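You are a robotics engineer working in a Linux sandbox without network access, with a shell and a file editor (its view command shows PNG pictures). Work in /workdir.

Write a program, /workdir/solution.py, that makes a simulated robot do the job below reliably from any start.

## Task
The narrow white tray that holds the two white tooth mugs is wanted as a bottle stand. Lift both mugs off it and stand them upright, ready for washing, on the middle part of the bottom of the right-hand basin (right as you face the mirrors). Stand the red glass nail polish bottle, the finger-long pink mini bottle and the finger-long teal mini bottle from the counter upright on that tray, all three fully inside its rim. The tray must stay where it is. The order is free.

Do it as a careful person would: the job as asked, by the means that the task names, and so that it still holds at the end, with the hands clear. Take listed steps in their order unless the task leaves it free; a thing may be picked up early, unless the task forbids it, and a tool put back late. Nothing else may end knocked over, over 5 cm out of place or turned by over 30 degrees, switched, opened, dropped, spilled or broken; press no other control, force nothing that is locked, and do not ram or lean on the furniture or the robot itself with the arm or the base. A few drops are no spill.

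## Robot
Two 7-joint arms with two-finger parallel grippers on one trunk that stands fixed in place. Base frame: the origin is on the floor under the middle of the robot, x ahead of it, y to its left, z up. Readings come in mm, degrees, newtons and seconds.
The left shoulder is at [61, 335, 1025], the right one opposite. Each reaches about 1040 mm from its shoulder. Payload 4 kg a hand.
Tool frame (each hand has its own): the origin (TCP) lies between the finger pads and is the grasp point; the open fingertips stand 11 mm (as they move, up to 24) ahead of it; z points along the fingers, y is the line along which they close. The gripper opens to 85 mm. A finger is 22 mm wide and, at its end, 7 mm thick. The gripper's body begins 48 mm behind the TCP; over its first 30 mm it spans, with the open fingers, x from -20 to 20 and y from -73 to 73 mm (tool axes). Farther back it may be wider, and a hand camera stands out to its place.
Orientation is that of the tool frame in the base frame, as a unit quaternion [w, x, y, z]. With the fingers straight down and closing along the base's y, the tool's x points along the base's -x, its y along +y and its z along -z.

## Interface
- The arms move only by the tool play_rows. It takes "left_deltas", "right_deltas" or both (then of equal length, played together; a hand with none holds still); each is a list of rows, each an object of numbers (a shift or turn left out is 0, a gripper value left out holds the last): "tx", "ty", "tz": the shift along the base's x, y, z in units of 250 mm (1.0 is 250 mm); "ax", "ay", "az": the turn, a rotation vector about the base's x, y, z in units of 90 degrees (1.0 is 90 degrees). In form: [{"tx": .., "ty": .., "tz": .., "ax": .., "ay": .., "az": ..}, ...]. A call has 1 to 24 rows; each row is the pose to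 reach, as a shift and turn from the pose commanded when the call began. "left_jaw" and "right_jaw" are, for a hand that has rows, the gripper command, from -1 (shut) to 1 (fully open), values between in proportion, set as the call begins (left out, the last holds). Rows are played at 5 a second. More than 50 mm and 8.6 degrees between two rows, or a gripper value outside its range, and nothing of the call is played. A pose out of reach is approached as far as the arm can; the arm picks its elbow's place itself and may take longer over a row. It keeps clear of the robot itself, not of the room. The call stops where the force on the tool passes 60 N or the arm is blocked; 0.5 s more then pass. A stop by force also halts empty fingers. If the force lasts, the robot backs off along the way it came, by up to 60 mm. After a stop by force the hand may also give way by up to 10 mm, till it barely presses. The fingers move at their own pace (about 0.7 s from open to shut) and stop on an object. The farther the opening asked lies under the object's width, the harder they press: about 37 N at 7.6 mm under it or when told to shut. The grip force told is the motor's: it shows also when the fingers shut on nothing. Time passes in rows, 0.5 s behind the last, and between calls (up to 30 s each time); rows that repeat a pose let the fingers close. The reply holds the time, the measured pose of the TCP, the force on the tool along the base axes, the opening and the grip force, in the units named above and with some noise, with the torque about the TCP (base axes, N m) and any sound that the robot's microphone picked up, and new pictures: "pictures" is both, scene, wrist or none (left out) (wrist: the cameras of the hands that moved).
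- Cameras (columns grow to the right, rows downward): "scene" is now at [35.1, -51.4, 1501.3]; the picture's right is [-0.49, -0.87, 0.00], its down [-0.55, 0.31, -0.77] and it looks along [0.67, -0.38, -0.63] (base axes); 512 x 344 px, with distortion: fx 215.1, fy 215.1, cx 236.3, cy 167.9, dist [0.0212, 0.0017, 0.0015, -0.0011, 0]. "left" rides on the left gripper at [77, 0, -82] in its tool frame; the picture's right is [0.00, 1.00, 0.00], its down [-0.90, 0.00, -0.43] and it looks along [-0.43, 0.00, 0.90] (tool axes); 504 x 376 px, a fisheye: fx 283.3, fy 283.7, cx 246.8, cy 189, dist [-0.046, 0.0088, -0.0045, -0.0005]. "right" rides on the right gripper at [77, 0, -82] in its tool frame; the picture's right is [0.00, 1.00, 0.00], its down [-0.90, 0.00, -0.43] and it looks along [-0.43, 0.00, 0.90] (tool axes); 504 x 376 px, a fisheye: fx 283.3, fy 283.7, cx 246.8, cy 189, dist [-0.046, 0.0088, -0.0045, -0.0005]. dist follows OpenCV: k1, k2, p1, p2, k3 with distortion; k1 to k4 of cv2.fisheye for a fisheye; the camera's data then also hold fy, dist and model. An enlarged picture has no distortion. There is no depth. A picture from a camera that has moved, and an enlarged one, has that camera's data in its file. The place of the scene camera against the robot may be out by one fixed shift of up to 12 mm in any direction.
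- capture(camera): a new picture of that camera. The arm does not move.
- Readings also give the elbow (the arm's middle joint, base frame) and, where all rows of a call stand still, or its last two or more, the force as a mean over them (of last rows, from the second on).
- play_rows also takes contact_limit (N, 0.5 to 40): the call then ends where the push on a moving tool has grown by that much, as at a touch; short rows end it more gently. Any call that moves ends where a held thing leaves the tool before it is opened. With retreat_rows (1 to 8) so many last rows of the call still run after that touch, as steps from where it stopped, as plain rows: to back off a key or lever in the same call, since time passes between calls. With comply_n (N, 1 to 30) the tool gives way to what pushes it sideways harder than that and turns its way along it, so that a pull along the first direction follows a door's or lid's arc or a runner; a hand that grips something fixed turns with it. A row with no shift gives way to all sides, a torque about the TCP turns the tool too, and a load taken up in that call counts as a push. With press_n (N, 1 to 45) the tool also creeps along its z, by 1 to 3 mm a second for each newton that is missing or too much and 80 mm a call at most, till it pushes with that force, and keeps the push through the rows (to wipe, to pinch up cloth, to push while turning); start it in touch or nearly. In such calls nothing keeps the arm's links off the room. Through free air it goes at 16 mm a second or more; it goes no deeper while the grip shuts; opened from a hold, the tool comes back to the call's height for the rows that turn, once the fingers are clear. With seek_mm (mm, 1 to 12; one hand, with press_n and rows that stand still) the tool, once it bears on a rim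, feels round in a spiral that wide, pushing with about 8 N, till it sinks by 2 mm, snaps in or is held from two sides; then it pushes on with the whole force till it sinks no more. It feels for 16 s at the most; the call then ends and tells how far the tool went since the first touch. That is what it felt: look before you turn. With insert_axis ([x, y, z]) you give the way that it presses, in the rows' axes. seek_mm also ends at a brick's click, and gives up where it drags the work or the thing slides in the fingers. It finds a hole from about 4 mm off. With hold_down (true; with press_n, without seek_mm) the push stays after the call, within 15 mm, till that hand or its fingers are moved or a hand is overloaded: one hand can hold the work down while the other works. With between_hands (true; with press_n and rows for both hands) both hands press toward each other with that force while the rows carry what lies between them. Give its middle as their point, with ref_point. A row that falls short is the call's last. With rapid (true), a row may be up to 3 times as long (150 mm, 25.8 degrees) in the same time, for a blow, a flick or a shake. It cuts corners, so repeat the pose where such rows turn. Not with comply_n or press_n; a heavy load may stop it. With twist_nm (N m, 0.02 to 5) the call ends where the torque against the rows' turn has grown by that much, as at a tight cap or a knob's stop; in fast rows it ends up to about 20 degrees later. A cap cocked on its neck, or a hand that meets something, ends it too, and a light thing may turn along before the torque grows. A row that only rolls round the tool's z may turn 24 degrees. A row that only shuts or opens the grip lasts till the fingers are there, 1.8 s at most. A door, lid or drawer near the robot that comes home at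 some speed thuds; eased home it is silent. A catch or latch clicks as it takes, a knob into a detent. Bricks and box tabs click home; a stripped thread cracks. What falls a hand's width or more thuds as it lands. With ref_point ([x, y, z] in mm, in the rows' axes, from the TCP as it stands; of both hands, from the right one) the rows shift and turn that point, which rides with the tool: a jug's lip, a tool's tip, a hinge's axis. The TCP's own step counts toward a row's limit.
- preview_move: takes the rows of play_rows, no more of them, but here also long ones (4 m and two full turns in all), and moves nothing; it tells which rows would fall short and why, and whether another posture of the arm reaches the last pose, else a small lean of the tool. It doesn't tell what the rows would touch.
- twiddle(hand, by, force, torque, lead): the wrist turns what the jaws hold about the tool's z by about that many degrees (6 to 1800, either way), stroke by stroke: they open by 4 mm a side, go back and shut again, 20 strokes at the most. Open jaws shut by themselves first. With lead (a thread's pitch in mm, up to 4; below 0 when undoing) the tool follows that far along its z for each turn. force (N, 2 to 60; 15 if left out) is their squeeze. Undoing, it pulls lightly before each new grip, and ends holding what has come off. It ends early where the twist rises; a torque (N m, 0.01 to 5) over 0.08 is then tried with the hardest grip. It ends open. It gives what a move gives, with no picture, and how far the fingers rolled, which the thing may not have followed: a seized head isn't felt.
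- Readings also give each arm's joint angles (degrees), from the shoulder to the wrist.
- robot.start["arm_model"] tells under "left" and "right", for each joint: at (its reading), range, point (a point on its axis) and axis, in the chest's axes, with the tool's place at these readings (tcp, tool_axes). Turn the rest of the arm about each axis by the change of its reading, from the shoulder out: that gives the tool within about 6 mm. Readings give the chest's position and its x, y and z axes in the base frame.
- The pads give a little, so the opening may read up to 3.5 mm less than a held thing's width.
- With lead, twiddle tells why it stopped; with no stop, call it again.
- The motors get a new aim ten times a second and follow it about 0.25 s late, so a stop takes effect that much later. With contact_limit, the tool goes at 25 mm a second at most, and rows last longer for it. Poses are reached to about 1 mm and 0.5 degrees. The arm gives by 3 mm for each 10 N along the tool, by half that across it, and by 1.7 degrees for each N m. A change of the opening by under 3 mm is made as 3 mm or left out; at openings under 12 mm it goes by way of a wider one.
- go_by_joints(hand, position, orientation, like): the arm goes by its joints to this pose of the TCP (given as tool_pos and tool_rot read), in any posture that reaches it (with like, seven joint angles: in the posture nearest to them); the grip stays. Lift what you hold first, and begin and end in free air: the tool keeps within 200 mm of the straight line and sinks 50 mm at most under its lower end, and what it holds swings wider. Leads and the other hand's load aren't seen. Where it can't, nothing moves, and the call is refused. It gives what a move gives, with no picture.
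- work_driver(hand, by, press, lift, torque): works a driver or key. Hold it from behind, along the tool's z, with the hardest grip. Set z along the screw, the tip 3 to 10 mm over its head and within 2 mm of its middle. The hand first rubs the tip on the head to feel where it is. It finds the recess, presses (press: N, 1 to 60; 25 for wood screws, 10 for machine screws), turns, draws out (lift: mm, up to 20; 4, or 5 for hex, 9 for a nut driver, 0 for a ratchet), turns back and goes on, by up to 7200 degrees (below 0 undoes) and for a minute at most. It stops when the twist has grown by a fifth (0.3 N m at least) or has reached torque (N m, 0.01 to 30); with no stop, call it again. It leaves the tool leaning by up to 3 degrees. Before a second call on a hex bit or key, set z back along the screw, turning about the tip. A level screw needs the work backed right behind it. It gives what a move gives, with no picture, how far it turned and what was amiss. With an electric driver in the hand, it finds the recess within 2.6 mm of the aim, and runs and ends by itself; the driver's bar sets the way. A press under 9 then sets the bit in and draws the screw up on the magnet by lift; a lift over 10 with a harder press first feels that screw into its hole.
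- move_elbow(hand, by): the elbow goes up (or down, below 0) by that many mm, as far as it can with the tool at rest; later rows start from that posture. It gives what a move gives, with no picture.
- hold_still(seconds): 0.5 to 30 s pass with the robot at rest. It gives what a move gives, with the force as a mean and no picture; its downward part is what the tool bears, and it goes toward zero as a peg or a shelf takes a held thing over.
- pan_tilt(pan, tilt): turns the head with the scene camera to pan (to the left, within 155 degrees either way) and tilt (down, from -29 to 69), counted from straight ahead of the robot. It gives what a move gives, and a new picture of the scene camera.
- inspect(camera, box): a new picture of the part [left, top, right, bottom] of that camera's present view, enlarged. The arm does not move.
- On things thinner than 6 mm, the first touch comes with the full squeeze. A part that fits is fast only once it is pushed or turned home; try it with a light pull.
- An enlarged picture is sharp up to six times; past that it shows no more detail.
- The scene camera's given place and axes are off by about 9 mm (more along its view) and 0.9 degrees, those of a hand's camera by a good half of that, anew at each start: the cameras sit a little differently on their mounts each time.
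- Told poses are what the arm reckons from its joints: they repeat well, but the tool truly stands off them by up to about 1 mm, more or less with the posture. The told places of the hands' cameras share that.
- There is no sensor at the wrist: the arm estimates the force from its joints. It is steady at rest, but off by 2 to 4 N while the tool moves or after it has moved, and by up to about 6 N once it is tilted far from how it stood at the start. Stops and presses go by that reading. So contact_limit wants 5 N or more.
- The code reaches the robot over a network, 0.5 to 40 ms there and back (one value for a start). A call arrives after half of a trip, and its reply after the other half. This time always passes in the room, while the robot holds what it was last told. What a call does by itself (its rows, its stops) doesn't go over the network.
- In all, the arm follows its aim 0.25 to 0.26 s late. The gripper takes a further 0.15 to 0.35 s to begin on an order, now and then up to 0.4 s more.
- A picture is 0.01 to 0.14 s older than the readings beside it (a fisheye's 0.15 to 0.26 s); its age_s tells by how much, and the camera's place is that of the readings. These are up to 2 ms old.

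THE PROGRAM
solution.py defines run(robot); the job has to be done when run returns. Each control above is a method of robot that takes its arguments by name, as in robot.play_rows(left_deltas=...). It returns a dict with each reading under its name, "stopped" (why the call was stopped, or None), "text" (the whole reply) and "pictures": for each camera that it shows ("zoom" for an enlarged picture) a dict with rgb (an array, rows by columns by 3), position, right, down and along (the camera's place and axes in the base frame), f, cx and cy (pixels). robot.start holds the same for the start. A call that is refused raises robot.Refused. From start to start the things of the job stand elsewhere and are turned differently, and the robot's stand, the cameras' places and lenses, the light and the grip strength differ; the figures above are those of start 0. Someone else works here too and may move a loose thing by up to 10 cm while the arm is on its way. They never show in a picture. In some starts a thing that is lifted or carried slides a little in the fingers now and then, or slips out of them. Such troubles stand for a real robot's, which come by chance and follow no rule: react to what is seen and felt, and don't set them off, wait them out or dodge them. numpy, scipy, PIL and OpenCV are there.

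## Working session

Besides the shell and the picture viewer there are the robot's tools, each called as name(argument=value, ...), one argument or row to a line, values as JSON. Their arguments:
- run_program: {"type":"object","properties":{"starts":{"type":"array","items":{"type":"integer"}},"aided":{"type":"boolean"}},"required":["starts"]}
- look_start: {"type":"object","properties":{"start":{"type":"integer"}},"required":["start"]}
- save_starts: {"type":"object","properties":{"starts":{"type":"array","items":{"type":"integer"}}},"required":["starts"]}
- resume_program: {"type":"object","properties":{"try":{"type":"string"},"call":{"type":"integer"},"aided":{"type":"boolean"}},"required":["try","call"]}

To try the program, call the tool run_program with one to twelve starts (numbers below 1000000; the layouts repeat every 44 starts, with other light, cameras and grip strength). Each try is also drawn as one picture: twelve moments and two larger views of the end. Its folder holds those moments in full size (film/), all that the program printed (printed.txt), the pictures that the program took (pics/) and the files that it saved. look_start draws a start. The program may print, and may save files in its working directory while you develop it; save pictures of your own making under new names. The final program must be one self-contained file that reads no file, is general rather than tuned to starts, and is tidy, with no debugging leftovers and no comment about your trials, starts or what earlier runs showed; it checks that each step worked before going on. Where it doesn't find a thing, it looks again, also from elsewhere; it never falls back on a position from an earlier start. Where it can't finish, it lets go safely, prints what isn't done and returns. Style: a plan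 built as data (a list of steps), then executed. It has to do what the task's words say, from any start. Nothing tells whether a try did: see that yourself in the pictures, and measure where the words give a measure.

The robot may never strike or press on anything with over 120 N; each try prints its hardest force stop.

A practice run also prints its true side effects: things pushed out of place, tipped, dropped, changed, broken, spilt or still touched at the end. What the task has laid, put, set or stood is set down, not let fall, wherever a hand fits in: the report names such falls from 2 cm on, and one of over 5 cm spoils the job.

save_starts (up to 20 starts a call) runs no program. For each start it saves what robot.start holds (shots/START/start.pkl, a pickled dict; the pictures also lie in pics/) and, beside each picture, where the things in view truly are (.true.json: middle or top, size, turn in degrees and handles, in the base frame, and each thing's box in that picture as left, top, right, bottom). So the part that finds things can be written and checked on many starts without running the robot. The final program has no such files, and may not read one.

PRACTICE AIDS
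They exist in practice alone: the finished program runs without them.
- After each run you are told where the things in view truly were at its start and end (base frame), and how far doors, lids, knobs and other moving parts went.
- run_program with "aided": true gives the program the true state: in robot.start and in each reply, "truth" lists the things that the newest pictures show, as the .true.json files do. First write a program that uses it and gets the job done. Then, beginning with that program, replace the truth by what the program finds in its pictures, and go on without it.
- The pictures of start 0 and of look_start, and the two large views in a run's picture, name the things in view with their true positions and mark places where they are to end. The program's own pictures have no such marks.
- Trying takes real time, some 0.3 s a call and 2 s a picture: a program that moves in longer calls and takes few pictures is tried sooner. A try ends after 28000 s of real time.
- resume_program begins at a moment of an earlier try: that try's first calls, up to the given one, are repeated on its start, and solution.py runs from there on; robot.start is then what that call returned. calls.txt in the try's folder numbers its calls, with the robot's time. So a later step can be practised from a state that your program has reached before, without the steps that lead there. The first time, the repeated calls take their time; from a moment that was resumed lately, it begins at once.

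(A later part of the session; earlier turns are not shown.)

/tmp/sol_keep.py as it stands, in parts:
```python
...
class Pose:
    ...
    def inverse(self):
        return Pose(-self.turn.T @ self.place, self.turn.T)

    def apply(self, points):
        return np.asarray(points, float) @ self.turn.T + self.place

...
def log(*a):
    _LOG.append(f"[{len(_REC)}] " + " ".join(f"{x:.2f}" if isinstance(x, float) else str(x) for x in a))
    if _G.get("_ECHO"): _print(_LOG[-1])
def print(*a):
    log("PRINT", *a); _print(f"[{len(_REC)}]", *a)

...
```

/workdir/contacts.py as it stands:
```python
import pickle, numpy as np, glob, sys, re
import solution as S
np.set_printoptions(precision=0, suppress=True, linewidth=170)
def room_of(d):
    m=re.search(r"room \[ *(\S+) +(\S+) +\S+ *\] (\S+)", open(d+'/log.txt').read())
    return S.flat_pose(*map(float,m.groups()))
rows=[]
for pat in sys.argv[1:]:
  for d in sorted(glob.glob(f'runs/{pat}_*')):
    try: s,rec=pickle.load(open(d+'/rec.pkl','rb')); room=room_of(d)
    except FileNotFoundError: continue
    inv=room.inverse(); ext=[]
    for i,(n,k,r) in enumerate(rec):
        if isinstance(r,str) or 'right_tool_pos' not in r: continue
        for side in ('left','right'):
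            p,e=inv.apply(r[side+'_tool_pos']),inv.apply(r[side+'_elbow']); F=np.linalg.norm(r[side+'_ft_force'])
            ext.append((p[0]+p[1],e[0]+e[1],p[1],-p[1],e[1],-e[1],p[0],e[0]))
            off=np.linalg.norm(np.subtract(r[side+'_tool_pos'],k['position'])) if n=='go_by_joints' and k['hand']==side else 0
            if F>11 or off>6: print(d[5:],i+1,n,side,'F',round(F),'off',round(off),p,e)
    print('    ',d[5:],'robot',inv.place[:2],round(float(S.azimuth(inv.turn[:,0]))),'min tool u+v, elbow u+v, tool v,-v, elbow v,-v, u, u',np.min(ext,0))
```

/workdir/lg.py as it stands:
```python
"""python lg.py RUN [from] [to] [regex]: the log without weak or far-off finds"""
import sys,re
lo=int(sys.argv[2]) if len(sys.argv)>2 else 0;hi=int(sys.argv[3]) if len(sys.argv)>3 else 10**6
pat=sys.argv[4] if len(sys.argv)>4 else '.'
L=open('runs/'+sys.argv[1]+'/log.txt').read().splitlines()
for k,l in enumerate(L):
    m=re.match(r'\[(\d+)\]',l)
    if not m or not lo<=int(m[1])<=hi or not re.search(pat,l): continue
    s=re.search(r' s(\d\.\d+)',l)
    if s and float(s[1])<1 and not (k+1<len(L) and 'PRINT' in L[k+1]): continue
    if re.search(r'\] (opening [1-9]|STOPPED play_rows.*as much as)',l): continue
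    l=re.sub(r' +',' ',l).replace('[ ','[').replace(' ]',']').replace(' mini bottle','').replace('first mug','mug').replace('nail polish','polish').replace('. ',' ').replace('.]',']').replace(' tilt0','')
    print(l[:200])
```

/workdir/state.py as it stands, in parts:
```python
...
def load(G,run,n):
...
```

run_program(
  starts=[174,189,193,194,208,209,197,213,180,204,216,186],
  aided=true,
)

```text
start 174: the program ran to its end; ended at 398 s after 224 calls; force stops 0; side effects: none; picture: runs/035_start174/film.png
truly, at the start (base frame, mm): tooth mug middle [836.0, -25.0, 967.0], turned -147.0 degrees; far basin top [612.0, -165.0, 827.0], turned 180.0 degrees; tooth mug middle [799.0, 31.0, 967.0], turned -147.0 degrees; nail polish middle [584.0, -503.0, 848.0], turned -161.0 degrees; mug tray middle [817.0, 5.0, 931.0], turned -147.0 degrees; mini body lotion bottle middle [612.0, -692.0, 859.0], turned 85.0 degrees; mug tray top [817.0, 5.0, 929.0], turned -147.0 degrees; mini shampoo bottle middle [559.0, -666.0, 859.0], turned 56.0 degrees; near basin pop-up plug middle [650.0, 525.0, 843.0], slid to -9.0 (shut -9.0, open 3.0); near tap lever middle [801.0, 521.0, 1051.0], turned to -0.0 degrees (shut 0.0, open 25.0)
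truly, at the end (base frame, mm): tooth mug middle [645.0, -274.0, 864.0], turned 133.0 degrees; far basin top [612.0, -165.0, 827.0], turned 180.0 degrees; tooth mug middle [589.0, -210.0, 864.0], turned 143.0 degrees; nail polish middle [798.0, 46.0, 964.0], turned 152.0 degrees; mug tray middle [817.0, 5.0, 931.0], turned -147.0 degrees; mini body lotion bottle middle [846.0, -28.0, 975.0], turned -151.0 degrees; mug tray top [817.0, 5.0, 929.0], turned -147.0 degrees; mini shampoo bottle middle [806.0, -1.0, 975.0], turned -171.0 degrees
truly, parts that move: near basin pop-up plug slides from -9 (shut) to 3 (open) mm: -9 at the start, -9 to -9 on the way, -9 at the end; near tap lever turns from 0 (shut) to 25 (open) degrees: -0 at the start, -0 to -0 on the way, -0 at the end; far tap lever turns from 0 (shut) to 25 (open) degrees: -0 at the start, -0 to -0 on the way, -0 at the end; far basin pop-up plug slides from -9 (shut) to 3 (open) mm: -9 at the start, -9 to -9 on the way, -9 at the end; mirror door turns from 0 (shut) to 100 (open) degrees: 0 at the start, 0 to 0 on the way, 0 at the end; hair dryer button slides from 0 (shut) to 2 (open) mm: -0 at the start, -0 to -0 on the way, -0 at the end; hand soap pump slides from 0 (shut) to 13 (open) mm: -0 at the start, -0 to -0 on the way, -0 at the end
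[224] Everything is in place.
calls 224 real 493s

start 189: the program ran to its end; ended at 404 s after 224 calls; force stops 0; side effects: none; picture: runs/035_start189/film.png
truly, at the start (base frame, mm): tooth mug middle [660.0, -537.0, 967.0], turned 135.0 degrees; far basin top [351.0, -514.0, 827.0], turned 135.0 degrees; tooth mug middle [707.0, -489.0, 967.0], turned 135.0 degrees; nail polish middle [185.0, -879.0, 848.0], turned 18.0 degrees; mug tray middle [684.0, -512.0, 931.0], turned 135.0 degrees; mini body lotion bottle middle [91.0, -835.0, 859.0], turned 16.0 degrees; mug tray top [684.0, -512.0, 929.0], turned 135.0 degrees; mini shampoo bottle middle [40.0, -865.0, 859.0], turned 20.0 degrees; far tap lever middle [482.0, -652.0, 1051.0], turned to -0.0 degrees (shut 0.0, open 25.0); far basin pop-up plug middle [378.0, -541.0, 843.0], slid to -9.0 (shut -9.0, open 3.0); hand towel middle [720.0, -496.0, 1220.0], its own corners [[770.0, -488.0, 982.0], [629.0, -553.0, 996.0], [807.0, -462.0, 1235.0], [674.0, -402.0, 1240.0]], 8% lying open; squeegee middle [376.0, -830.0, 1016.0], turned 143.0 degrees; cleaning rag middle [588.0, -263.0, 825.0], its own corners [[666.0, -310.0, 816.0], [551.0, -201.0, 816.0], [517.0, -238.0, 816.0], [633.0, -334.0, 816.0]], 53% lying open
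truly, at the end (base frame, mm): tooth mug middle [299.0, -614.0, 864.0], turned 145.0 degrees; far basin top [351.0, -514.0, 827.0], turned 135.0 degrees; tooth mug middle [303.0, -529.0, 864.0], turned 35.0 degrees; nail polish middle [654.0, -539.0, 964.0], turned 70.0 degrees; mug tray middle [685.0, -512.0, 931.0], turned 135.0 degrees; mini body lotion bottle middle [710.0, -473.0, 975.0], turned 97.0 degrees; mug tray top [685.0, -512.0, 929.0], turned 135.0 degrees; mini shampoo bottle middle [690.0, -519.0, 975.0], turned 131.0 degrees; squeegee middle [376.0, -830.0, 1016.0], turned 143.0 degrees; hair dryer button middle [-112.0, -997.0, 868.0], slid to -0.0 (shut 0.0, open 2.0)
truly, parts that move: far tap lever turns from 0 (shut) to 25 (open) degrees: -0 at the start, -0 to -0 on the way, -0 at the end; far basin pop-up plug slides from -9 (shut) to 3 (open) mm: -9 at the start, -9 to -9 on the way, -9 at the end; hair dryer button slides from 0 (shut) to 2 (open) mm: -0 at the start, -0 to -0 on the way, -0 at the end; near tap lever turns from 0 (shut) to 25 (open) degrees: -0 at the start, -0 to -0 on the way, -0 at the end; near basin pop-up plug slides from -9 (shut) to 3 (open) mm: -9 at the start, -9 to -9 on the way, -9 at the end; mirror door turns from 0 (shut) to 100 (open) degrees: 0 at the start, 0 to 0 on the way, 0 at the end
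[224] Everything is in place.
calls 224 real 548s

start 193: the program ran to its end; ended at 690 s after 374 calls; force stops 0; side effects: mug tipped; mug was dropped, not set down; tooth mug was let fall 16 cm into its place; picture: runs/035_start193/film.png
truly, at the start (base frame, mm): tooth mug middle [759.0, -431.0, 967.0], turned -47.0 degrees; far basin top [457.0, -479.0, 827.0], turned 135.0 degrees; tooth mug middle [710.0, -477.0, 967.0], turned -47.0 degrees; nail polish middle [303.0, -767.0, 848.0], turned -99.0 degrees; mug tray middle [733.0, -455.0, 931.0], turned -47.0 degrees; mini body lotion bottle middle [149.0, -697.0, 859.0], turned 58.0 degrees; mug tray top [733.0, -455.0, 929.0], turned -47.0 degrees; mini shampoo bottle middle [154.0, -888.0, 859.0], turned -152.0 degrees; far tap lever middle [588.0, -616.0, 1051.0], turned to -0.0 degrees (shut 0.0, open 25.0); far basin pop-up plug middle [484.0, -506.0, 843.0], slid to -9.0 (shut -9.0, open 3.0); squeegee middle [482.0, -795.0, 1016.0], turned 143.0 degrees; hand towel middle [826.0, -460.0, 1220.0], its own corners [[876.0, -452.0, 982.0], [740.0, -516.0, 996.0], [913.0, -426.0, 1235.0], [781.0, -366.0, 1240.0]], 8% lying open
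truly, at the end (base frame, mm): tooth mug middle [780.0, -320.0, 840.0], turned -45.0 degrees; far basin top [457.0, -479.0, 827.0], turned 135.0 degrees; tooth mug middle [404.0, -574.0, 864.0], turned -127.0 degrees; nail polish middle [741.0, -460.0, 964.0], turned -178.0 degrees; mug tray middle [733.0, -455.0, 931.0], turned -47.0 degrees; mini body lotion bottle middle [761.0, -416.0, 975.0], turned -156.0 degrees; mug tray top [733.0, -455.0, 929.0], turned -47.0 degrees; mini shampoo bottle middle [694.0, -478.0, 975.0], turned 4.0 degrees; hair dryer button middle [-5.0, -961.0, 868.0], slid to -0.0 (shut 0.0, open 2.0); hair dryer middle [-46.0, -1003.0, 850.0], turned 125.0 degrees
truly, parts that move: far tap lever turns from 0 (shut) to 25 (open) degrees: -0 at the start, -0 to -0 on the way, -0 at the end; far basin pop-up plug slides from -9 (shut) to 3 (open) mm: -9 at the start, -9 to -9 on the way, -9 at the end; mirror door turns from 0 (shut) to 100 (open) degrees: 0 at the start, 0 to 0 on the way, 0 at the end; hair dryer button slides from 0 (shut) to 2 (open) mm: -0 at the start, -0 to -0 on the way, -0 at the end; near tap lever turns from 0 (shut) to 25 (open) degrees: -0 at the start, -0 to -0 on the way, -0 at the end; bathroom cleaner trigger turns from 0 (shut) to 20 (open) degrees: -0 at the start, -0 to -0 on the way, -0 at the end
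[77] the second mug has slipped out of the fingers
[374] Not in place: second mug
calls 374 real 843s

start 194: the program ran to its end; ended at 451 s after 258 calls; force stops 0; side effects: none; picture: runs/035_start194/film.png
truly, at the start (base frame, mm): tooth mug middle [469.0, 713.0, 967.0], turned 89.0 degrees; far basin top [479.0, 457.0, 827.0], turned -135.0 degrees; tooth mug middle [536.0, 712.0, 967.0], turned 89.0 degrees; nail polish middle [897.0, 197.0, 848.0], turned 134.0 degrees; mug tray middle [504.0, 712.0, 931.0], turned 89.0 degrees; mini body lotion bottle middle [824.0, 83.0, 859.0], turned -2.0 degrees; mug tray top [504.0, 712.0, 929.0], turned 89.0 degrees; mini shampoo bottle middle [774.0, 314.0, 859.0], turned 165.0 degrees; far tap lever middle [616.0, 588.0, 1051.0], turned to -0.0 degrees (shut 0.0, open 25.0); hand towel middle [460.0, 826.0, 1220.0], its own corners [[452.0, 876.0, 982.0], [515.0, 740.0, 996.0], [426.0, 913.0, 1235.0], [367.0, 780.0, 1239.0]], 8% lying open; far basin pop-up plug middle [506.0, 484.0, 843.0], slid to -9.0 (shut -9.0, open 3.0)
truly, at the end (base frame, mm): tooth mug middle [581.0, 404.0, 864.0], turned 47.0 degrees; far basin top [479.0, 457.0, 827.0], turned -135.0 degrees; tooth mug middle [498.0, 407.0, 864.0], turned -11.0 degrees; nail polish middle [460.0, 706.0, 964.0], turned -145.0 degrees; mug tray middle [504.0, 712.0, 931.0], turned 89.0 degrees; mini body lotion bottle middle [551.0, 721.0, 975.0], turned 80.0 degrees; mug tray top [504.0, 712.0, 929.0], turned 89.0 degrees; mini shampoo bottle middle [502.0, 711.0, 975.0], turned -173.0 degrees; big flush button middle [212.0, -561.0, 1044.0], slid to -0.0 (shut 0.0, open 5.0); cleaning rag middle [228.0, 694.0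, 825.0], its own corners [[275.0, 772.0, 816.0], [165.0, 657.0, 816.0], [203.0, 623.0, 816.0], [299.0, 739.0, 816.0]], 53% lying open; toilet roll middle [377.0, -504.0, 794.0], turned 0.0 degrees; near tap lever middle [127.0, 1076.0, 1051.0], turned to -0.0 degrees (shut 0.0, open 25.0); near basin pop-up plug middle [18.0, 972.0, 843.0], slid to -9.0 (shut -9.0, open 3.0); small flush button middle [99.0, -561.0, 1044.0], slid to -0.0 (shut 0.0, open 5.0)
truly, parts that move: far tap lever turns from 0 (shut) to 25 (open) degrees: -0 at the start, -0 to -0 on the way, -0 at the end; far basin pop-up plug slides from -9 (shut) to 3 (open) mm: -9 at the start, -9 to -9 on the way, -9 at the end; big flush button slides from 0 (shut) to 5 (open) mm: -0 at the start, -0 to -0 on the way, -0 at the end; small flush button slides from 0 (shut) to 5 (open) mm: -0 at the start, -0 to -0 on the way, -0 at the end; hair dryer button slides from 0 (shut) to 2 (open) mm: -0 at the start, -0 to -0 on the way, -0 at the end; mirror door turns from 0 (shut) to 100 (open) degrees: 0 at the start, 0 to 0 on the way, 0 at the end; near tap lever turns from 0 (shut) to 25 (open) degrees: -0 at the start, -0 to -0 on the way, -0 at the end; near basin pop-up plug slides from -9 (shut) to 3 (open) mm: -9 at the start, -9 to -9 on the way, -9 at the end
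[258] Everything is in place.
calls 258 real 559s

start 208: the program ran to its end; ended at 605 s after 318 calls; force stops 0; side effects: none; picture: runs/035_start208/film.png
truly, at the start (base frame, mm): tooth mug middle [632.0, 635.0, 967.0], turned -138.0 degrees; far basin top [549.0, 387.0, 827.0], turned -135.0 degrees; tooth mug middle [587.0, 685.0, 967.0], turned -138.0 degrees; nail polish middle [931.0, 100.0, 848.0], turned -63.0 degrees; mug tray middle [609.0, 661.0, 931.0], turned -138.0 degrees; mini body lotion bottle middle [733.0, 94.0, 859.0], turned -49.0 degrees; mug tray top [609.0, 661.0, 929.0], turned -138.0 degrees; mini shampoo bottle middle [858.0, 14.0, 859.0], turned 144.0 degrees; cleaning rag middle [298.0, 623.0, 825.0], its own corners [[345.0, 701.0, 816.0], [236.0, 587.0, 816.0], [273.0, 552.0, 816.0], [369.0, 668.0, 816.0]], 53% lying open; hand towel middle [531.0, 755.0, 1220.0], its own corners [[523.0, 806.0, 982.0], [587.0, 672.0, 995.0], [497.0, 843.0, 1235.0], [436.0, 711.0, 1240.0]], 8% lying open; far tap lever middle [687.0, 517.0, 1051.0], turned to -0.0 degrees (shut 0.0, open 25.0); far basin pop-up plug middle [576.0, 414.0, 843.0], slid to -9.0 (shut -9.0, open 3.0)
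truly, at the end (base frame, mm): tooth mug middle [649.0, 332.0, 864.0], turned -180.0 degrees; far basin top [549.0, 387.0, 827.0], turned -135.0 degrees; tooth mug middle [564.0, 337.0, 864.0], turned 76.0 degrees; nail polish middle [635.0, 626.0, 964.0], turned 4.0 degrees; mug tray middle [609.0, 661.0, 931.0], turned -138.0 degrees; mini body lotion bottle middle [574.0, 691.0, 975.0], turned 71.0 degrees; mug tray top [609.0, 661.0, 929.0], turned -138.0 degrees; mini shampoo bottle middle [617.0, 667.0, 975.0], turned -134.0 degrees; big flush button middle [283.0, -632.0, 1044.0], slid to -0.0 (shut 0.0, open 5.0); near tap lever middle [198.0, 1006.0, 1051.0], turned to -0.0 degrees (shut 0.0, open 25.0); near basin pop-up plug middle [88.0, 902.0, 843.0], slid to -9.0 (shut -9.0, open 3.0); toilet roll middle [448.0, -575.0, 794.0], turned 0.0 degrees; cleaning rag middle [298.0, 623.0, 825.0], its own corners [[345.0, 701.0, 816.0], [236.0, 587.0, 816.0], [273.0, 552.0, 816.0], [369.0, 668.0, 816.0]], 53% lying open; hand soap pump middle [90.0, 1136.0, 1081.0], slid to -0.0 (shut 0.0, open 13.0)
truly, parts that move: far tap lever turns from 0 (shut) to 25 (open) degrees: -0 at the start, -0 to -0 on the way, -0 at the end; far basin pop-up plug slides from -9 (shut) to 3 (open) mm: -9 at the start, -9 to -9 on the way, -9 at the end; near tap lever turns from 0 (shut) to 25 (open) degrees: -0 at the start, -0 to -0 on the way, -0 at the end; near basin pop-up plug slides from -9 (shut) to 3 (open) mm: -9 at the start, -9 to -9 on the way, -9 at the end; hand soap pump slides from 0 (shut) to 13 (open) mm: -0 at the start, -0 to -0 on the way, -0 at the end; hair dryer button slides from 0 (shut) to 2 (open) mm: -0 at the start, -0 to -0 on the way, -0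 at the end; big flush button slides from 0 (shut) to 5 (open) mm: -0 at the start, -0 to -0 on the way, -0 at the end; small flush button slides from 0 (shut) to 5 (open) mm: -0 at the start, -0 to -0 on the way, -0 at the end
[111] the left hand fell short: stopped in row 3 (left hand): the force on the tool changed by as much as was asked; the commanded pose now lies on the row's line, as far along as the tool got
[140] the left hand fell short: stopped in row 3 (left hand): the force on the tool changed by as much as was asked; the commanded pose now lies on the row's line, as far along as the tool got
[170] the left hand fell short: stopped in row 3 (left hand): the force on the tool changed by as much as was asked; the commanded pose now lies on the row's line, as far along as the tool got
[318] Everything is in place.
calls 318 real 674s

start 209: the program ran to its end; ended at 425 s after 255 calls; force stops 0; side effects: none; picture: runs/035_start209/film.png
truly, at the start (base frame, mm): tooth mug middle [484.0, 644.0, 967.0], turned -142.0 degrees; far basin top [479.0, 387.0, 827.0], turned -135.0 degrees; tooth mug middle [443.0, 697.0, 967.0], turned -142.0 degrees; nail polish middle [866.0, 19.0, 848.0], turned -15.0 degrees; mug tray middle [462.0, 672.0, 931.0], turned -142.0 degrees; mini body lotion bottle middle [728.0, 194.0, 859.0], turned 165.0 degrees; mug tray top [462.0, 672.0, 929.0], turned -142.0 degrees; mini shampoo bottle middle [856.0, 87.0, 859.0], turned -126.0 degrees; far tap lever middle [616.0, 517.0, 1051.0], turned to -0.0 degrees (shut 0.0, open 25.0); hand towel middle [461.0, 755.0, 1220.0], its own corners [[453.0, 806.0, 982.0], [523.0, 665.0, 998.0], [426.0, 843.0, 1235.0], [367.0, 709.0, 1239.0]],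 9% lying open; far basin pop-up plug middle [506.0, 414.0, 843.0], slid to -9.0 (shut -9.0, open 3.0); cleaning rag middle [228.0, 623.0, 825.0], its own corners [[275.0, 701.0, 816.0], [165.0, 587.0, 816.0], [203.0, 552.0, 816.0], [299.0, 668.0, 816.0]], 53% lying open
truly, at the end (base frame, mm): tooth mug middle [580.0, 331.0, 864.0], turned 128.0 degrees; far basin top [479.0, 387.0, 827.0], turned -135.0 degrees; tooth mug middle [495.0, 338.0, 864.0], turned 158.0 degrees; nail polish middle [468.0, 679.0, 964.0], turned 29.0 degrees; mug tray middle [462.0, 672.0, 931.0], turned -142.0 degrees; mini body lotion bottle middle [423.0, 702.0, 975.0], turned 149.0 degrees; mug tray top [462.0, 672.0, 929.0], turned -142.0 degrees; mini shampoo bottle middle [483.0, 630.0, 975.0], turned -11.0 degrees; near tap lever middle [127.0, 1006.0, 1051.0], turned to -0.0 degrees (shut 0.0, open 25.0); big flush button middle [212.0, -632.0, 1044.0], slid to -0.0 (shut 0.0, open 5.0); near basin pop-up plug middle [18.0, 902.0, 843.0], slid to -9.0 (shut -9.0, open 3.0); cleaning rag middle [228.0, 623.0, 825.0], its own corners [[275.0, 701.0, 816.0], [165.0, 587.0, 816.0], [203.0, 552.0, 816.0], [299.0, 668.0, 816.0]], 53% lying open; toilet roll middle [377.0, -575.0, 794.0], turned 0.0 degrees; hand soap pump middle [20.0, 1136.0, 1081.0], slid to -0.0 (shut 0.0, open 13.0); hand towel middle [460.0, 756.0, 1220.0], its own corners [[451.0, 807.0, 983.0], [513.0, 669.0, 996.0], [424.0, 844.0, 1236.0], [374.0, 704.0, 1238.0]], 8% lying open; small flush button middle [99.0, -632.0, 1044.0], slid to -0.0 (shut 0.0, open 5.0)
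truly, parts that move: far tap lever turns from 0 (shut) to 25 (open) degrees: -0 at the start, -0 to -0 on the way, -0 at the end; far basin pop-up plug slides from -9 (shut) to 3 (open) mm: -9 at the start, -9 to -9 on the way, -9 at the end; near tap lever turns from 0 (shut) to 25 (open) degrees: -0 at the start, -0 to -0 on the way, -0 at the end; near basin pop-up plug slides from -9 (shut) to 3 (open) mm: -9 at the start, -9 to -9 on the way, -9 at the end; hand soap pump slides from 0 (shut) to 13 (open) mm: -0 at the start, -0 to -0 on the way, -0 at the end; hair dryer button slides from 0 (shut) to 2 (open) mm: -0 at the start, -0 to -0 on the way, -0 at the end; big flush button slides from 0 (shut) to 5 (open) mm: -0 at the start, -0 to -0 on the way, -0 at the end; small flush button slides from 0 (shut) to 5 (open) mm: -0 at the start, -0 to -0 on the way, -0 at the end
[255] Everything is in place.
calls 255 real 539s

start 197: the program ran to its end; ended at 388 s after 224 calls; force stops 0; side effects: none; picture: runs/035_start197/film.png
truly, at the start (base frame, mm): tooth mug middle [786.0, 59.0, 967.0], turned 49.0 degrees; far basin top [612.0, -65.0, 827.0], turned -180.0 degrees; tooth mug middle [837.0, 15.0, 967.0], turned 49.0 degrees; nail polish middle [656.0, -486.0, 848.0], turned -18.0 degrees; mug tray middle [813.0, 36.0, 931.0], turned 49.0 degrees; mini body lotion bottle middle [559.0, -499.0, 859.0], turned 76.0 degrees; mug tray top [813.0, 36.0, 929.0], turned 49.0 degrees; mini shampoo bottle middle [749.0, -378.0, 859.0], turned 102.0 degrees; far basin pop-up plug middle [650.0, -65.0, 843.0], slid to -9.0 (shut -9.0, open 3.0)
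truly, at the end (base frame, mm): tooth mug middle [643.0, -172.0, 864.0], turned 30.0 degrees; far basin top [612.0, -65.0, 827.0], turned -180.0 degrees; tooth mug middle [587.0, -109.0, 864.0], turned -19.0 degrees; nail polish middle [782.0, 61.0, 964.0], turned 110.0 degrees; mug tray middle [813.0, 36.0, 931.0], turned 49.0 degrees; mini body lotion bottle middle [849.0, 3.0, 975.0], turned 85.0 degrees; mug tray top [813.0, 36.0, 929.0], turned 49.0 degrees; mini shampoo bottle middle [815.0, 32.0, 975.0], turned 21.0 degrees; hair dryer button middle [626.0, -734.0, 868.0], slid to -0.0 (shut 0.0, open 2.0)
truly, parts that move: far basin pop-up plug slides from -9 (shut) to 3 (open) mm: -9 at the start, -9 to -9 on the way, -9 at the end; hair dryer button slides from 0 (shut) to 2 (open) mm: -0 at the start, -0 to -0 on the way, -0 at the end; far tap lever turns from 0 (shut) to 25 (open) degrees: -0 at the start, -0 to -0 on the way, -0 at the end; mirror door turns from 0 (shut) to 100 (open) degrees: 0 at the start, 0 to 0 on the way, 0 at the end; near tap lever turns from 0 (shut) to 25 (open) degrees: -0 at the start, -0 to -0 on the way, -0 at the end; near basin pop-up plug slides from -9 (shut) to 3 (open) mm: -9 at the start, -9 to -9 on the way, -9 at the end
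[224] Everything is in place.
calls 224 real 415s

start 213: the program ran to its end; ended at 366 s after 218 calls; force stops 0; side effects: none; picture: runs/035_start213/film.png
truly, at the start (base frame, mm): tooth mug middle [845.0, -192.0, 967.0], turned -178.0 degrees; far basin top [612.0, -265.0, 827.0], turned -180.0 degrees; tooth mug middle [843.0, -125.0, 967.0], turned -178.0 degrees; nail polish middle [564.0, -744.0, 848.0], turned 64.0 degrees; mug tray middle [844.0, -157.0, 931.0], turned -178.0 degrees; mini body lotion bottle middle [629.0, -583.0, 859.0], turned 98.0 degrees; mug tray top [844.0, -157.0, 929.0], turned -178.0 degrees; mini shampoo bottle middle [628.0, -689.0, 859.0], turned 25.0 degrees; cleaning rag middle [602.0, 80.0, 825.0], its own corners [[690.0, 102.0, 816.0], [532.0, 98.0, 816.0], [534.0, 47.0, 816.0], [684.0, 61.0, 816.0]], 53% lying open; far basin pop-up plug middle [650.0, -265.0, 843.0], slid to -9.0 (shut -9.0, open 3.0); hand towel middle [860.0, 8.0, 1220.0], its own corners [[890.0, 50.0, 982.0], [840.0, -102.0, 998.0], [897.0, 94.0, 1235.0], [761.0, 41.0, 1239.0]], 8% lying open; far tap lever middle [801.0, -270.0, 1051.0], turned to -0.0 degrees (shut 0.0, open 25.0)
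truly, at the end (base frame, mm): tooth mug middle [644.0, -374.0, 864.0], turned 139.0 degrees; far basin top [612.0, -265.0, 827.0], turned -180.0 degrees; tooth mug middle [586.0, -311.0, 864.0], turned 68.0 degrees; nail polish middle [857.0, -200.0, 964.0], turned 65.0 degrees; mug tray middle [844.0, -157.0, 931.0], turned -178.0 degrees; mini body lotion bottle middle [854.0, -111.0, 975.0], turned 69.0 degrees; mug tray top [844.0, -157.0, 929.0], turned -178.0 degrees; mini shampoo bottle middle [837.0, -157.0, 975.0], turned 116.0 degrees
truly, parts that move: far basin pop-up plug slides from -9 (shut) to 3 (open) mm: -9 at the start, -9 to -9 on the way, -9 at the end; far tap lever turns from 0 (shut) to 25 (open) degrees: -0 at the start, -0 to -0 on the way, -0 at the end; mirror door turns from 0 (shut) to 100 (open) degrees: 0 at the start, 0 to 0 on the way, 0 at the end; hair dryer button slides from 0 (shut) to 2 (open) mm: -0 at the start, -0 to -0 on the way, -0 at the end
[218] Everything is in place.
calls 218 real 431s

start 180: the program ran to its end; ended at 464 s after 262 calls; force stops 0; side effects: none; picture: runs/035_start180/film.png
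truly, at the start (base frame, mm): tooth mug middle [880.0, 100.0, 967.0], turned -8.0 degrees; far basin top [662.0, -165.0, 827.0], turned 180.0 degrees; tooth mug middle [870.0, 34.0, 967.0], turned -8.0 degrees; nail polish middle [740.0, -579.0, 848.0], turned 29.0 degrees; mug tray middle [875.0, 66.0, 931.0], turned -8.0 degrees; mini body lotion bottle middle [721.0, -643.0, 859.0], turned 45.0 degrees; mug tray top [875.0, 66.0, 929.0], turned -8.0 degrees; mini shampoo bottle middle [666.0, -495.0, 859.0], turned 30.0 degrees; near basin pop-up plug middle [700.0, 525.0, 843.0], slid to -9.0 (shut -9.0, open 3.0); near tap lever middle [851.0, 521.0, 1051.0], turned to -0.0 degrees (shut 0.0, open 25.0); hand soap dispenser middle [872.0, 697.0, 992.0], turned -30.0 degrees
truly, at the end (base frame, mm): tooth mug middle [703.0, -270.0, 864.0], turned -44.0 degrees; far basin top [662.0, -165.0, 827.0], turned 180.0 degrees; tooth mug middle [644.0, -205.0, 864.0], turned -64.0 degrees; nail polish middle [859.0, 23.0, 964.0], turned 81.0 degrees; mug tray middle [875.0, 66.0, 931.0], turned -8.0 degrees; mini body lotion bottle middle [869.0, 111.0, 975.0], turned 76.0 degrees; mug tray top [875.0, 66.0, 929.0], turned -8.0 degrees; mini shampoo bottle middle [882.0, 63.0, 975.0], turned -18.0 degrees
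truly, parts that move: near basin pop-up plug slides from -9 (shut) to 3 (open) mm: -9 at the start, -9 to -9 on the way, -9 at the end; near tap lever turns from 0 (shut) to 25 (open) degrees: -0 at the start, -0 to -0 on the way, -0 at the end; far basin pop-up plug slides from -9 (shut) to 3 (open) mm: -9 at the start, -9 to -9 on the way, -9 at the end; far tap lever turns from 0 (shut) to 25 (open) degrees: -0 at the start, -0 to -0 on the way, -0 at the end; hair dryer button slides from 0 (shut) to 2 (open) mm: -0 at the start, -0 to -0 on the way, -0 at the end; mirror door turns from 0 (shut) to 100 (open) degrees: 0 at the start, 0 to 0 on the way, 0 at the end
[262] Everything is in place.
calls 262 real 578s

start 204: the program ran to its end; ended at 414 s after 236 calls; force stops 0; side effects: none; picture: runs/035_start204/film.png
truly, at the start (base frame, mm): tooth mug middle [894.0, -60.0, 967.0], turned 180.0 degrees; far basin top [662.0, -215.0, 827.0], turned 180.0 degrees; tooth mug middle [894.0, 7.0, 967.0], turned 180.0 degrees; nail polish middle [648.0, -752.0, 848.0], turned -75.0 degrees; mug tray middle [894.0, -25.0, 931.0], turned 180.0 degrees; mini body lotion bottle middle [740.0, -660.0, 859.0], turned 68.0 degrees; mug tray top [894.0, -25.0, 929.0], turned 180.0 degrees; mini shampoo bottle middle [631.0, -536.0, 859.0], turned -79.0 degrees
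truly, at the end (base frame, mm): tooth mug middle [694.0, -323.0, 864.0], turned -170.0 degrees; far basin top [662.0, -215.0, 827.0], turned 180.0 degrees; tooth mug middle [716.0, -149.0, 864.0], turned -152.0 degrees; nail polish middle [905.0, -24.0, 964.0], turned -55.0 degrees; mug tray middle [894.0, -25.0, 931.0], turned 180.0 degrees; mini body lotion bottle middle [886.0, 19.0, 975.0], turned 119.0 degrees; mug tray top [894.0, -25.0, 929.0], turned 180.0 degrees; mini shampoo bottle middle [884.0, -72.0, 975.0], turned -118.0 degrees
truly, parts that move: far tap lever turns from 0 (shut) to 25 (open) degrees: -0 at the start, -0 to -0 on the way, -0 at the end; far basin pop-up plug slides from -9 (shut) to 3 (open) mm: -9 at the start, -9 to -9 on the way, -9 at the end; mirror door turns from 0 (shut) to 100 (open) degrees: 0 at the start, 0 to 0 on the way, 0 at the end; hair dryer button slides from 0 (shut) to 2 (open) mm: -0 at the start, -0 to -0 on the way, -0 at the end
[92] the second mug isn't where it was expected
[236] Everything is in place.
calls 236 real 562s

start 216: the program ran to its end; ended at 527 s after 304 calls; force stops 0; side effects: none; picture: runs/035_start216/film.png
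truly, at the start (base frame, mm): tooth mug middle [946.0, 173.0, 967.0], turned -39.0 degrees; far basin top [712.0, -65.0, 827.0], turned -180.0 degrees; tooth mug middle [904.0, 121.0, 967.0], turned -38.0 degrees; nail polish middle [770.0, -580.0, 848.0], turned 74.0 degrees; mug tray middle [922.0, 146.0, 931.0], turned -38.0 degrees; mini body lotion bottle middle [634.0, -383.0, 859.0], turned -8.0 degrees; mug tray top [922.0, 146.0, 929.0], turned -38.0 degrees; mini shampoo bottle middle [715.0, -553.0, 859.0], turned 122.0 degrees
truly, at the end (base frame, mm): tooth mug middle [686.0, -110.0, 864.0], turned -106.0 degrees; far basin top [712.0, -65.0, 827.0], turned -180.0 degrees; tooth mug middle [741.0, -172.0, 864.0], turned -118.0 degrees; nail polish middle [930.0, 144.0, 964.0], turned -134.0 degrees; mug tray middle [923.0, 146.0, 931.0], turned -38.0 degrees; mini body lotion bottle middle [944.0, 191.0, 975.0], turned 34.0 degrees; mug tray top [923.0, 146.0, 929.0], turned -38.0 degrees; mini shampoo bottle middle [888.0, 117.0, 975.0], turned 114.0 degrees
truly, parts that move: far tap lever turns from 0 (shut) to 25 (open) degrees: -0 at the start, -0 to -0 on the way, -0 at the end; far basin pop-up plug slides from -9 (shut) to 3 (open) mm: -9 at the start, -9 to -9 on the way, -9 at the end; mirror door turns from 0 (shut) to 100 (open) degrees: 0 at the start, 0 to 0 on the way, 0 at the end; near tap lever turns from 0 (shut) to 25 (open) degrees: -0 at the start, -0 to -0 on the way, -0 at the end; near basin pop-up plug slides from -9 (shut) to 3 (open) mm: -9 at the start, -9 to -9 on the way, -9 at the end; hair dryer button slides from 0 (shut) to 2 (open) mm: -0 at the start, -0 to -0 on the way, -0 at the end
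[304] Everything is in place.
calls 304 real 632s

start 186: the program ran to its end; ended at 430 s after 259 calls; force stops 0; side effects: none; picture: runs/035_start186/film.png
truly, at the start (base frame, mm): tooth mug middle [847.0, 141.0, 967.0], turned 156.0 degrees; far basin top [662.0, -15.0, 827.0], turned 180.0 degrees; tooth mug middle [874.0, 202.0, 967.0], turned 156.0 degrees; nail polish middle [723.0, -400.0, 848.0], turned 78.0 degrees; mug tray middle [861.0, 173.0, 931.0], turned 156.0 degrees; mini body lotion bottle middle [810.0, -544.0, 859.0], turned 145.0 degrees; mug tray top [861.0, 173.0, 929.0], turned 156.0 degrees; mini shampoo bottle middle [688.0, -329.0, 859.0], turned -99.0 degrees; cleaning rag middle [652.0, 330.0, 825.0], its own corners [[740.0, 351.0, 816.0], [582.0, 348.0, 816.0], [584.0, 297.0, 816.0], [734.0, 311.0, 816.0]], 53% lying open; far basin pop-up plug middle [700.0, -15.0, 843.0], slid to -9.0 (shut -9.0, open 3.0)
truly, at the end (base frame, mm): tooth mug middle [695.0, -124.0, 864.0], turned 166.0 degrees; far basin top [662.0, -15.0, 827.0], turned 180.0 degrees; tooth mug middle [639.0, -62.0, 864.0], turned 80.0 degrees; nail polish middle [866.0, 169.0, 964.0], turned 70.0 degrees; mug tray middle [861.0, 173.0, 931.0], turned 156.0 degrees; mini body lotion bottle middle [870.0, 219.0, 975.0], turned -155.0 degrees; mug tray top [861.0, 173.0, 929.0], turned 156.0 degrees; mini shampoo bottle middle [833.0, 134.0, 975.0], turned -143.0 degrees
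truly, parts that move: far basin pop-up plug slides from -9 (shut) to 3 (open) mm: -9 at the start, -9 to -9 on the way, -9 at the end; far tap lever turns from 0 (shut) to 25 (open) degrees: -0 at the start, -0 to -0 on the way, -0 at the end; mirror door turns from 0 (shut) to 100 (open) degrees: 0 at the start, 0 to 0 on the way, 0 at the end; hair dryer button slides from 0 (shut) to 2 (open) mm: -0 at the start, -0 to -0 on the way, -0 at the end; near tap lever turns from 0 (shut) to 25 (open) degrees: -0 at the start, -0 to -0 on the way, -0 at the end; near basin pop-up plug slides from -9 (shut) to 3 (open) mm: -9 at the start, -9 to -9 on the way, -9 at the end; hand soap pump slides from 0 (shut) to 13 (open) mm: -0 at the start, -0 to -0 on the way, -0 at the end
[259] Everything is in place.
calls 259 real 529s
```

```bash
cd /workdir && python contacts.py 035 | grep -v robot; python summ.py 035 | cut -c1-120; python lg.py 035_start193 14 100 'PRINT|TAKE|LEAVE|SURVEY|PLAN|opening|STOP|SOUND|held|REFUSED|imprint|glide|route' | cut -c1-220; python - <<'E'
import pickle,numpy as np
from contacts import room_of
np.set_printoptions(precision=0,suppress=True)
d='runs/035_start193';s,rec=pickle.load(open(d+'/rec.pkl','rb'));inv=room_of(d).inverse()
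for i in range(66,78):
    n,k,r=rec[i]; print(i+1,n,r['clock'],*[(inv.apply(r[h+'_tool_pos']),r[h+'_gripper_width'],r[h+'_gripper_force'],r[h+'_ft_force']) for h in('left','right') if r[h+'_tool_pos'][2]<1100])
print(inv.apply([780,-320,840]))
E
```

```text
035_start174 margins [9, 14, 9] mugs [[33, -109], [-23, -45]] [] slides []
035_start180 margins [8, 9, 14] mugs [[41, -105], [-18, -40]] [] slides []
035_start186 margins [11, 10, 10] mugs [[33, -109], [-23, -47]] [] slides [('224', '-4.5  0.9  4.3'), ('228', '-3.9  0.7
035_start189 margins [12, 11, 13] mugs [[34, -107], [-23, -45]] [] slides []
035_start193 margins [8, 10, 11] mugs [[116, 341], [30, -105]] [] slides [('44', '-4.3 -1.6  2.6'), ('49', '-4.6 -1.8  2
035_start194 margins [10, 10, 20] mugs [[35, -110], [-22, -49]] [] slides [('154', '-1.7  0.1  4.2'), ('159', '-1.1  0.1
035_start197 margins [14, 8, 19] mugs [[31, -107], [-25, -44]] [] slides []
035_start204 margins [6, 13, 10] mugs [[32, -108], [54, 66]] [] slides []
035_start208 margins [10, 11, 11] mugs [[32, -110], [-25, -46]] [] slides [('292', ' 4.1 -0.2 -0.1')]
035_start209 margins [8, 8, 11] mugs [[32, -111], [-23, -46]] [] slides []
035_start213 margins [6, 9, 14] mugs [[32, -109], [-26, -46]] [] slides []
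035_start216 margins [11, 8, 11] mugs [[-26, -45], [29, -107]] [] slides []
[17] SURVEY 35s {'first ': [179.0, 182.0, 929.0, 0], 'second': [181.0, 250.0, 929.0, 0], 'nail p': [97.0, -316.0, 813.0, 0], 'pink m': [-63.0, -375.0, 813.0, 0], 'teal m': [77.0, -507.0, 813.0, 0]}
[17] PLAN 30s [('first ', 30.0, -108.0), ('second', -26.0, -45.0), ('nail p', 0.0, 7.0), ('pink m', -46.0, -10.0), ('teal m', 46.0, -10.0)]
[19] TAKE mug right sur4 t27u h5 c4.2 at[175 156.2 1001.8] empty[-30, -3, 58, -59, -5, 116] loaded[0, 0, 95, -90, 0, 105]
[28] opening 0.00 -> 8.90 F [0.5 1.6 0.9] [171 153.7 1002.3]
[30] imprint 373 TRUE shift [1.5 -1.8 -1.4] tilt 0
[33] held mug n373 shift [-2.2 0 1.1] swivel -2.9 q0 0 w7.9 TRUE shift [-0.5 -1.3 0.1] tilt 4 (est 2.9)
[36] held mug n373 shift [-2.2 0 1.1] swivel -2.9 q0 0 w7.9 TRUE shift [-0.9 -1.3 1.4] tilt 4 (est 3.0)
[40] held mug n373 shift [-2.2 0 1.1] swivel -2.9 q0 0 w7.9 TRUE shift [-1.9 -1.9 0.4] tilt 1 (est 0.2)
[44] held mug n373 shift [-5.2 0 3.5] swivel -8.2 q0 0 w7.3 TRUE shift [-4.3 -1.6 2.6] tilt 6 (est 5.3)
[49] held mug n373 shift [-5.2 0 3.5] swivel -8.2 q0 0 w7.3 TRUE shift [-4.6 -1.8 2.6] tilt 1 (est 0.6)
[53] held mug n373 shift [-5.2 0 3.5] swivel -8.2 q0 0 w7.3 TRUE shift [-4.6 -1.2 2.8] tilt 1 (est 0.2)
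[53] LEAVE mug [30 -108 827] right sur4 t19u h-73 c2.2 at[3.9 -107.7 902.3] empty[-6, 20, 61, -13, 40, 123] loaded[0, 0, 60, 0, 0, 130]
[56] glide stopped in row 11 (right [-0.4 0.3 6.1] F [1 0.5 -0.3] [-58 36 -56 108 51 69 33]
[62] TAKE second mug right sur4 t36u h17 c5.7 at[170 271.7 999.8] empty[-37, -11, 53, -73, -22, 105] loaded[0, 0, 22, -122, 26, 72]
[70] opening 0.00 -> 12.50 F [0.5 0.6 0.4] [165.9 268.4 999.2]
[72] imprint 357 TRUE shift [-0.4 0.1 -0.3] tilt 1
[75] held second mug n357 shift [-0.3 0 -0.4] swivel 1.1 q0 0 w12.5 TRUE shift [-0.5 0.2 -0.2] tilt 1 (est 1.2)
[76] STOPPED play_rows stopped in row 6 (right hand): the held thing left the tool; the commanded pose is now the measured one
[76] SOUND heard: thud
[77] PRINT the second mug has slipped out of the fingers
67 hold_still 133.5 (array([ 129.,  258., 1053.]), 29.0, 0.0, [2.7, -0.4, -0.6])Traceback (most recent call last):
  File "<stdin>", line 6, in <module>
KeyError: 'clock'
```

```bash
cd /workdir && python - <<'E'
import pickle,numpy as np,cv2
from contacts import room_of
np.set_printoptions(precision=0,suppress=True)
d='runs/035_start193';s,rec=pickle.load(open(d+'/rec.pkl','rb'));inv=room_of(d).inverse()
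for i in range(68,78):
    n,k,r=rec[i]
    if 'clock' in r: print(i+1,n,r['clock'],*[(inv.apply(r[h+'_tool_pos']),r[h+'_gripper_width'],r[h+'_gripper_force'],r[h+'_ft_force']) for h in('right',)])
print(inv.apply([780,-320,840]))
# where all slips happened
import glob,re
for d in sorted(glob.glob('runs/0[23]*')):
    try: L=open(d+'/log.txt').read().splitlines()
    except: continue
    if not any('left the tool' in l for l in L): continue
    s,rec=pickle.load(open(d+'/rec.pkl','rb'));inv=room_of(d).inverse()
    for l in L:
        if 'STOPPED' in l and 'left the tool' in l:
            i=int(l[1:l.index(']')])-1; side='left' if 'left hand' in l else 'right'
            j=max(j for j in range(i) if rec[j][1].get(side+'_jaw')==-1.0) if any(rec[j][1].get(side+'_jaw')==-1.0 for j in range(i)) else None
            if j is None: continue
            a,b=rec[j][2],rec[i][2]; tk=[x for x in L if '] TAKE' in x and int(x[1:x.index(']')])<=j][-1].split()
            print(d[5:],i+1,rec[i][0],*tk[2:7],'w',a[side+'_gripper_width'],'dt',round(b['clock']-a['clock'],1),'moved',inv.apply(b[side+'_tool_pos'])-inv.apply(a[side+'_tool_pos']))
E
```

```text
69 play_rows 136.8 (array([166., 268., 999.]), 29.0, 0.1, [0.3, 0.4, 0.2])
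70 play_rows 138.6 (array([166., 268., 999.]), 12.5, 34.7, [0.5, 0.6, 0.4])
71 hold_still 139.6 (array([166., 268., 999.]), 12.5, 34.8, [0.4, 0.6, 0.5])
73 play_rows 140.6 (array([ 166.,  268., 1022.]), 12.5, 35.0, [-0.3, 0.4, -2.0])
74 hold_still 141.6 (array([ 166.,  268., 1021.]), 12.5, 35.1, [-0.2, 0.2, -2.5])
76 play_rows 143.8 (array([  45.,  294., 1071.]), 0.0, 25.1, [-0.7, 0.5, -0.3])
77 hold_still 145.3 (array([  45.,  294., 1071.]), 0.0, 25.3, [-1.2, -0.1, 0.3])
78 play_rows 146.1 (array([  44.,  294., 1071.]), 0.0, 24.8, [-0.9, 1.1, -0.6])
[111. 338. 840.]
021_start24 168 play_rows nail polish right sur9 t44o w 13.9 dt 3.5 moved [ -59. -101.   63.]
025_start37 139 play_rows pink mini bottle right sur9 w 23.5 dt 2.2 moved [ 1. -0. 60.]
027_start57 186 play_rows teal mini bottle right sur9 w 23.3 dt 2.3 moved [-0. -1. 60.]
030_start70 66 play_rows second mug left sur4 t36o w 10.3 dt 3.4 moved [-74. -56.  65.]
031_start74 142 play_rows pink mini bottle right sur9 w 23.3 dt 2.3 moved [-0.  0. 60.]
031_start78 186 play_rows nail polish right sur0 t46u w 14.1 dt 3.4 moved [ 15.  81. 101.]
032_start154 188 play_rows nail polish right sur9 t44o w 13.6 dt 2.6 moved [ 0.  0. 61.]
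032_start174 101 go_by_joints first mug right sur4 t36u w 12.0 dt 119.9 moved [ -396. -1085.   126.]
035_start193 76 play_rows second mug right sur4 t36u w 12.5 dt 5.2 moved [-121.   26.   72.]
```

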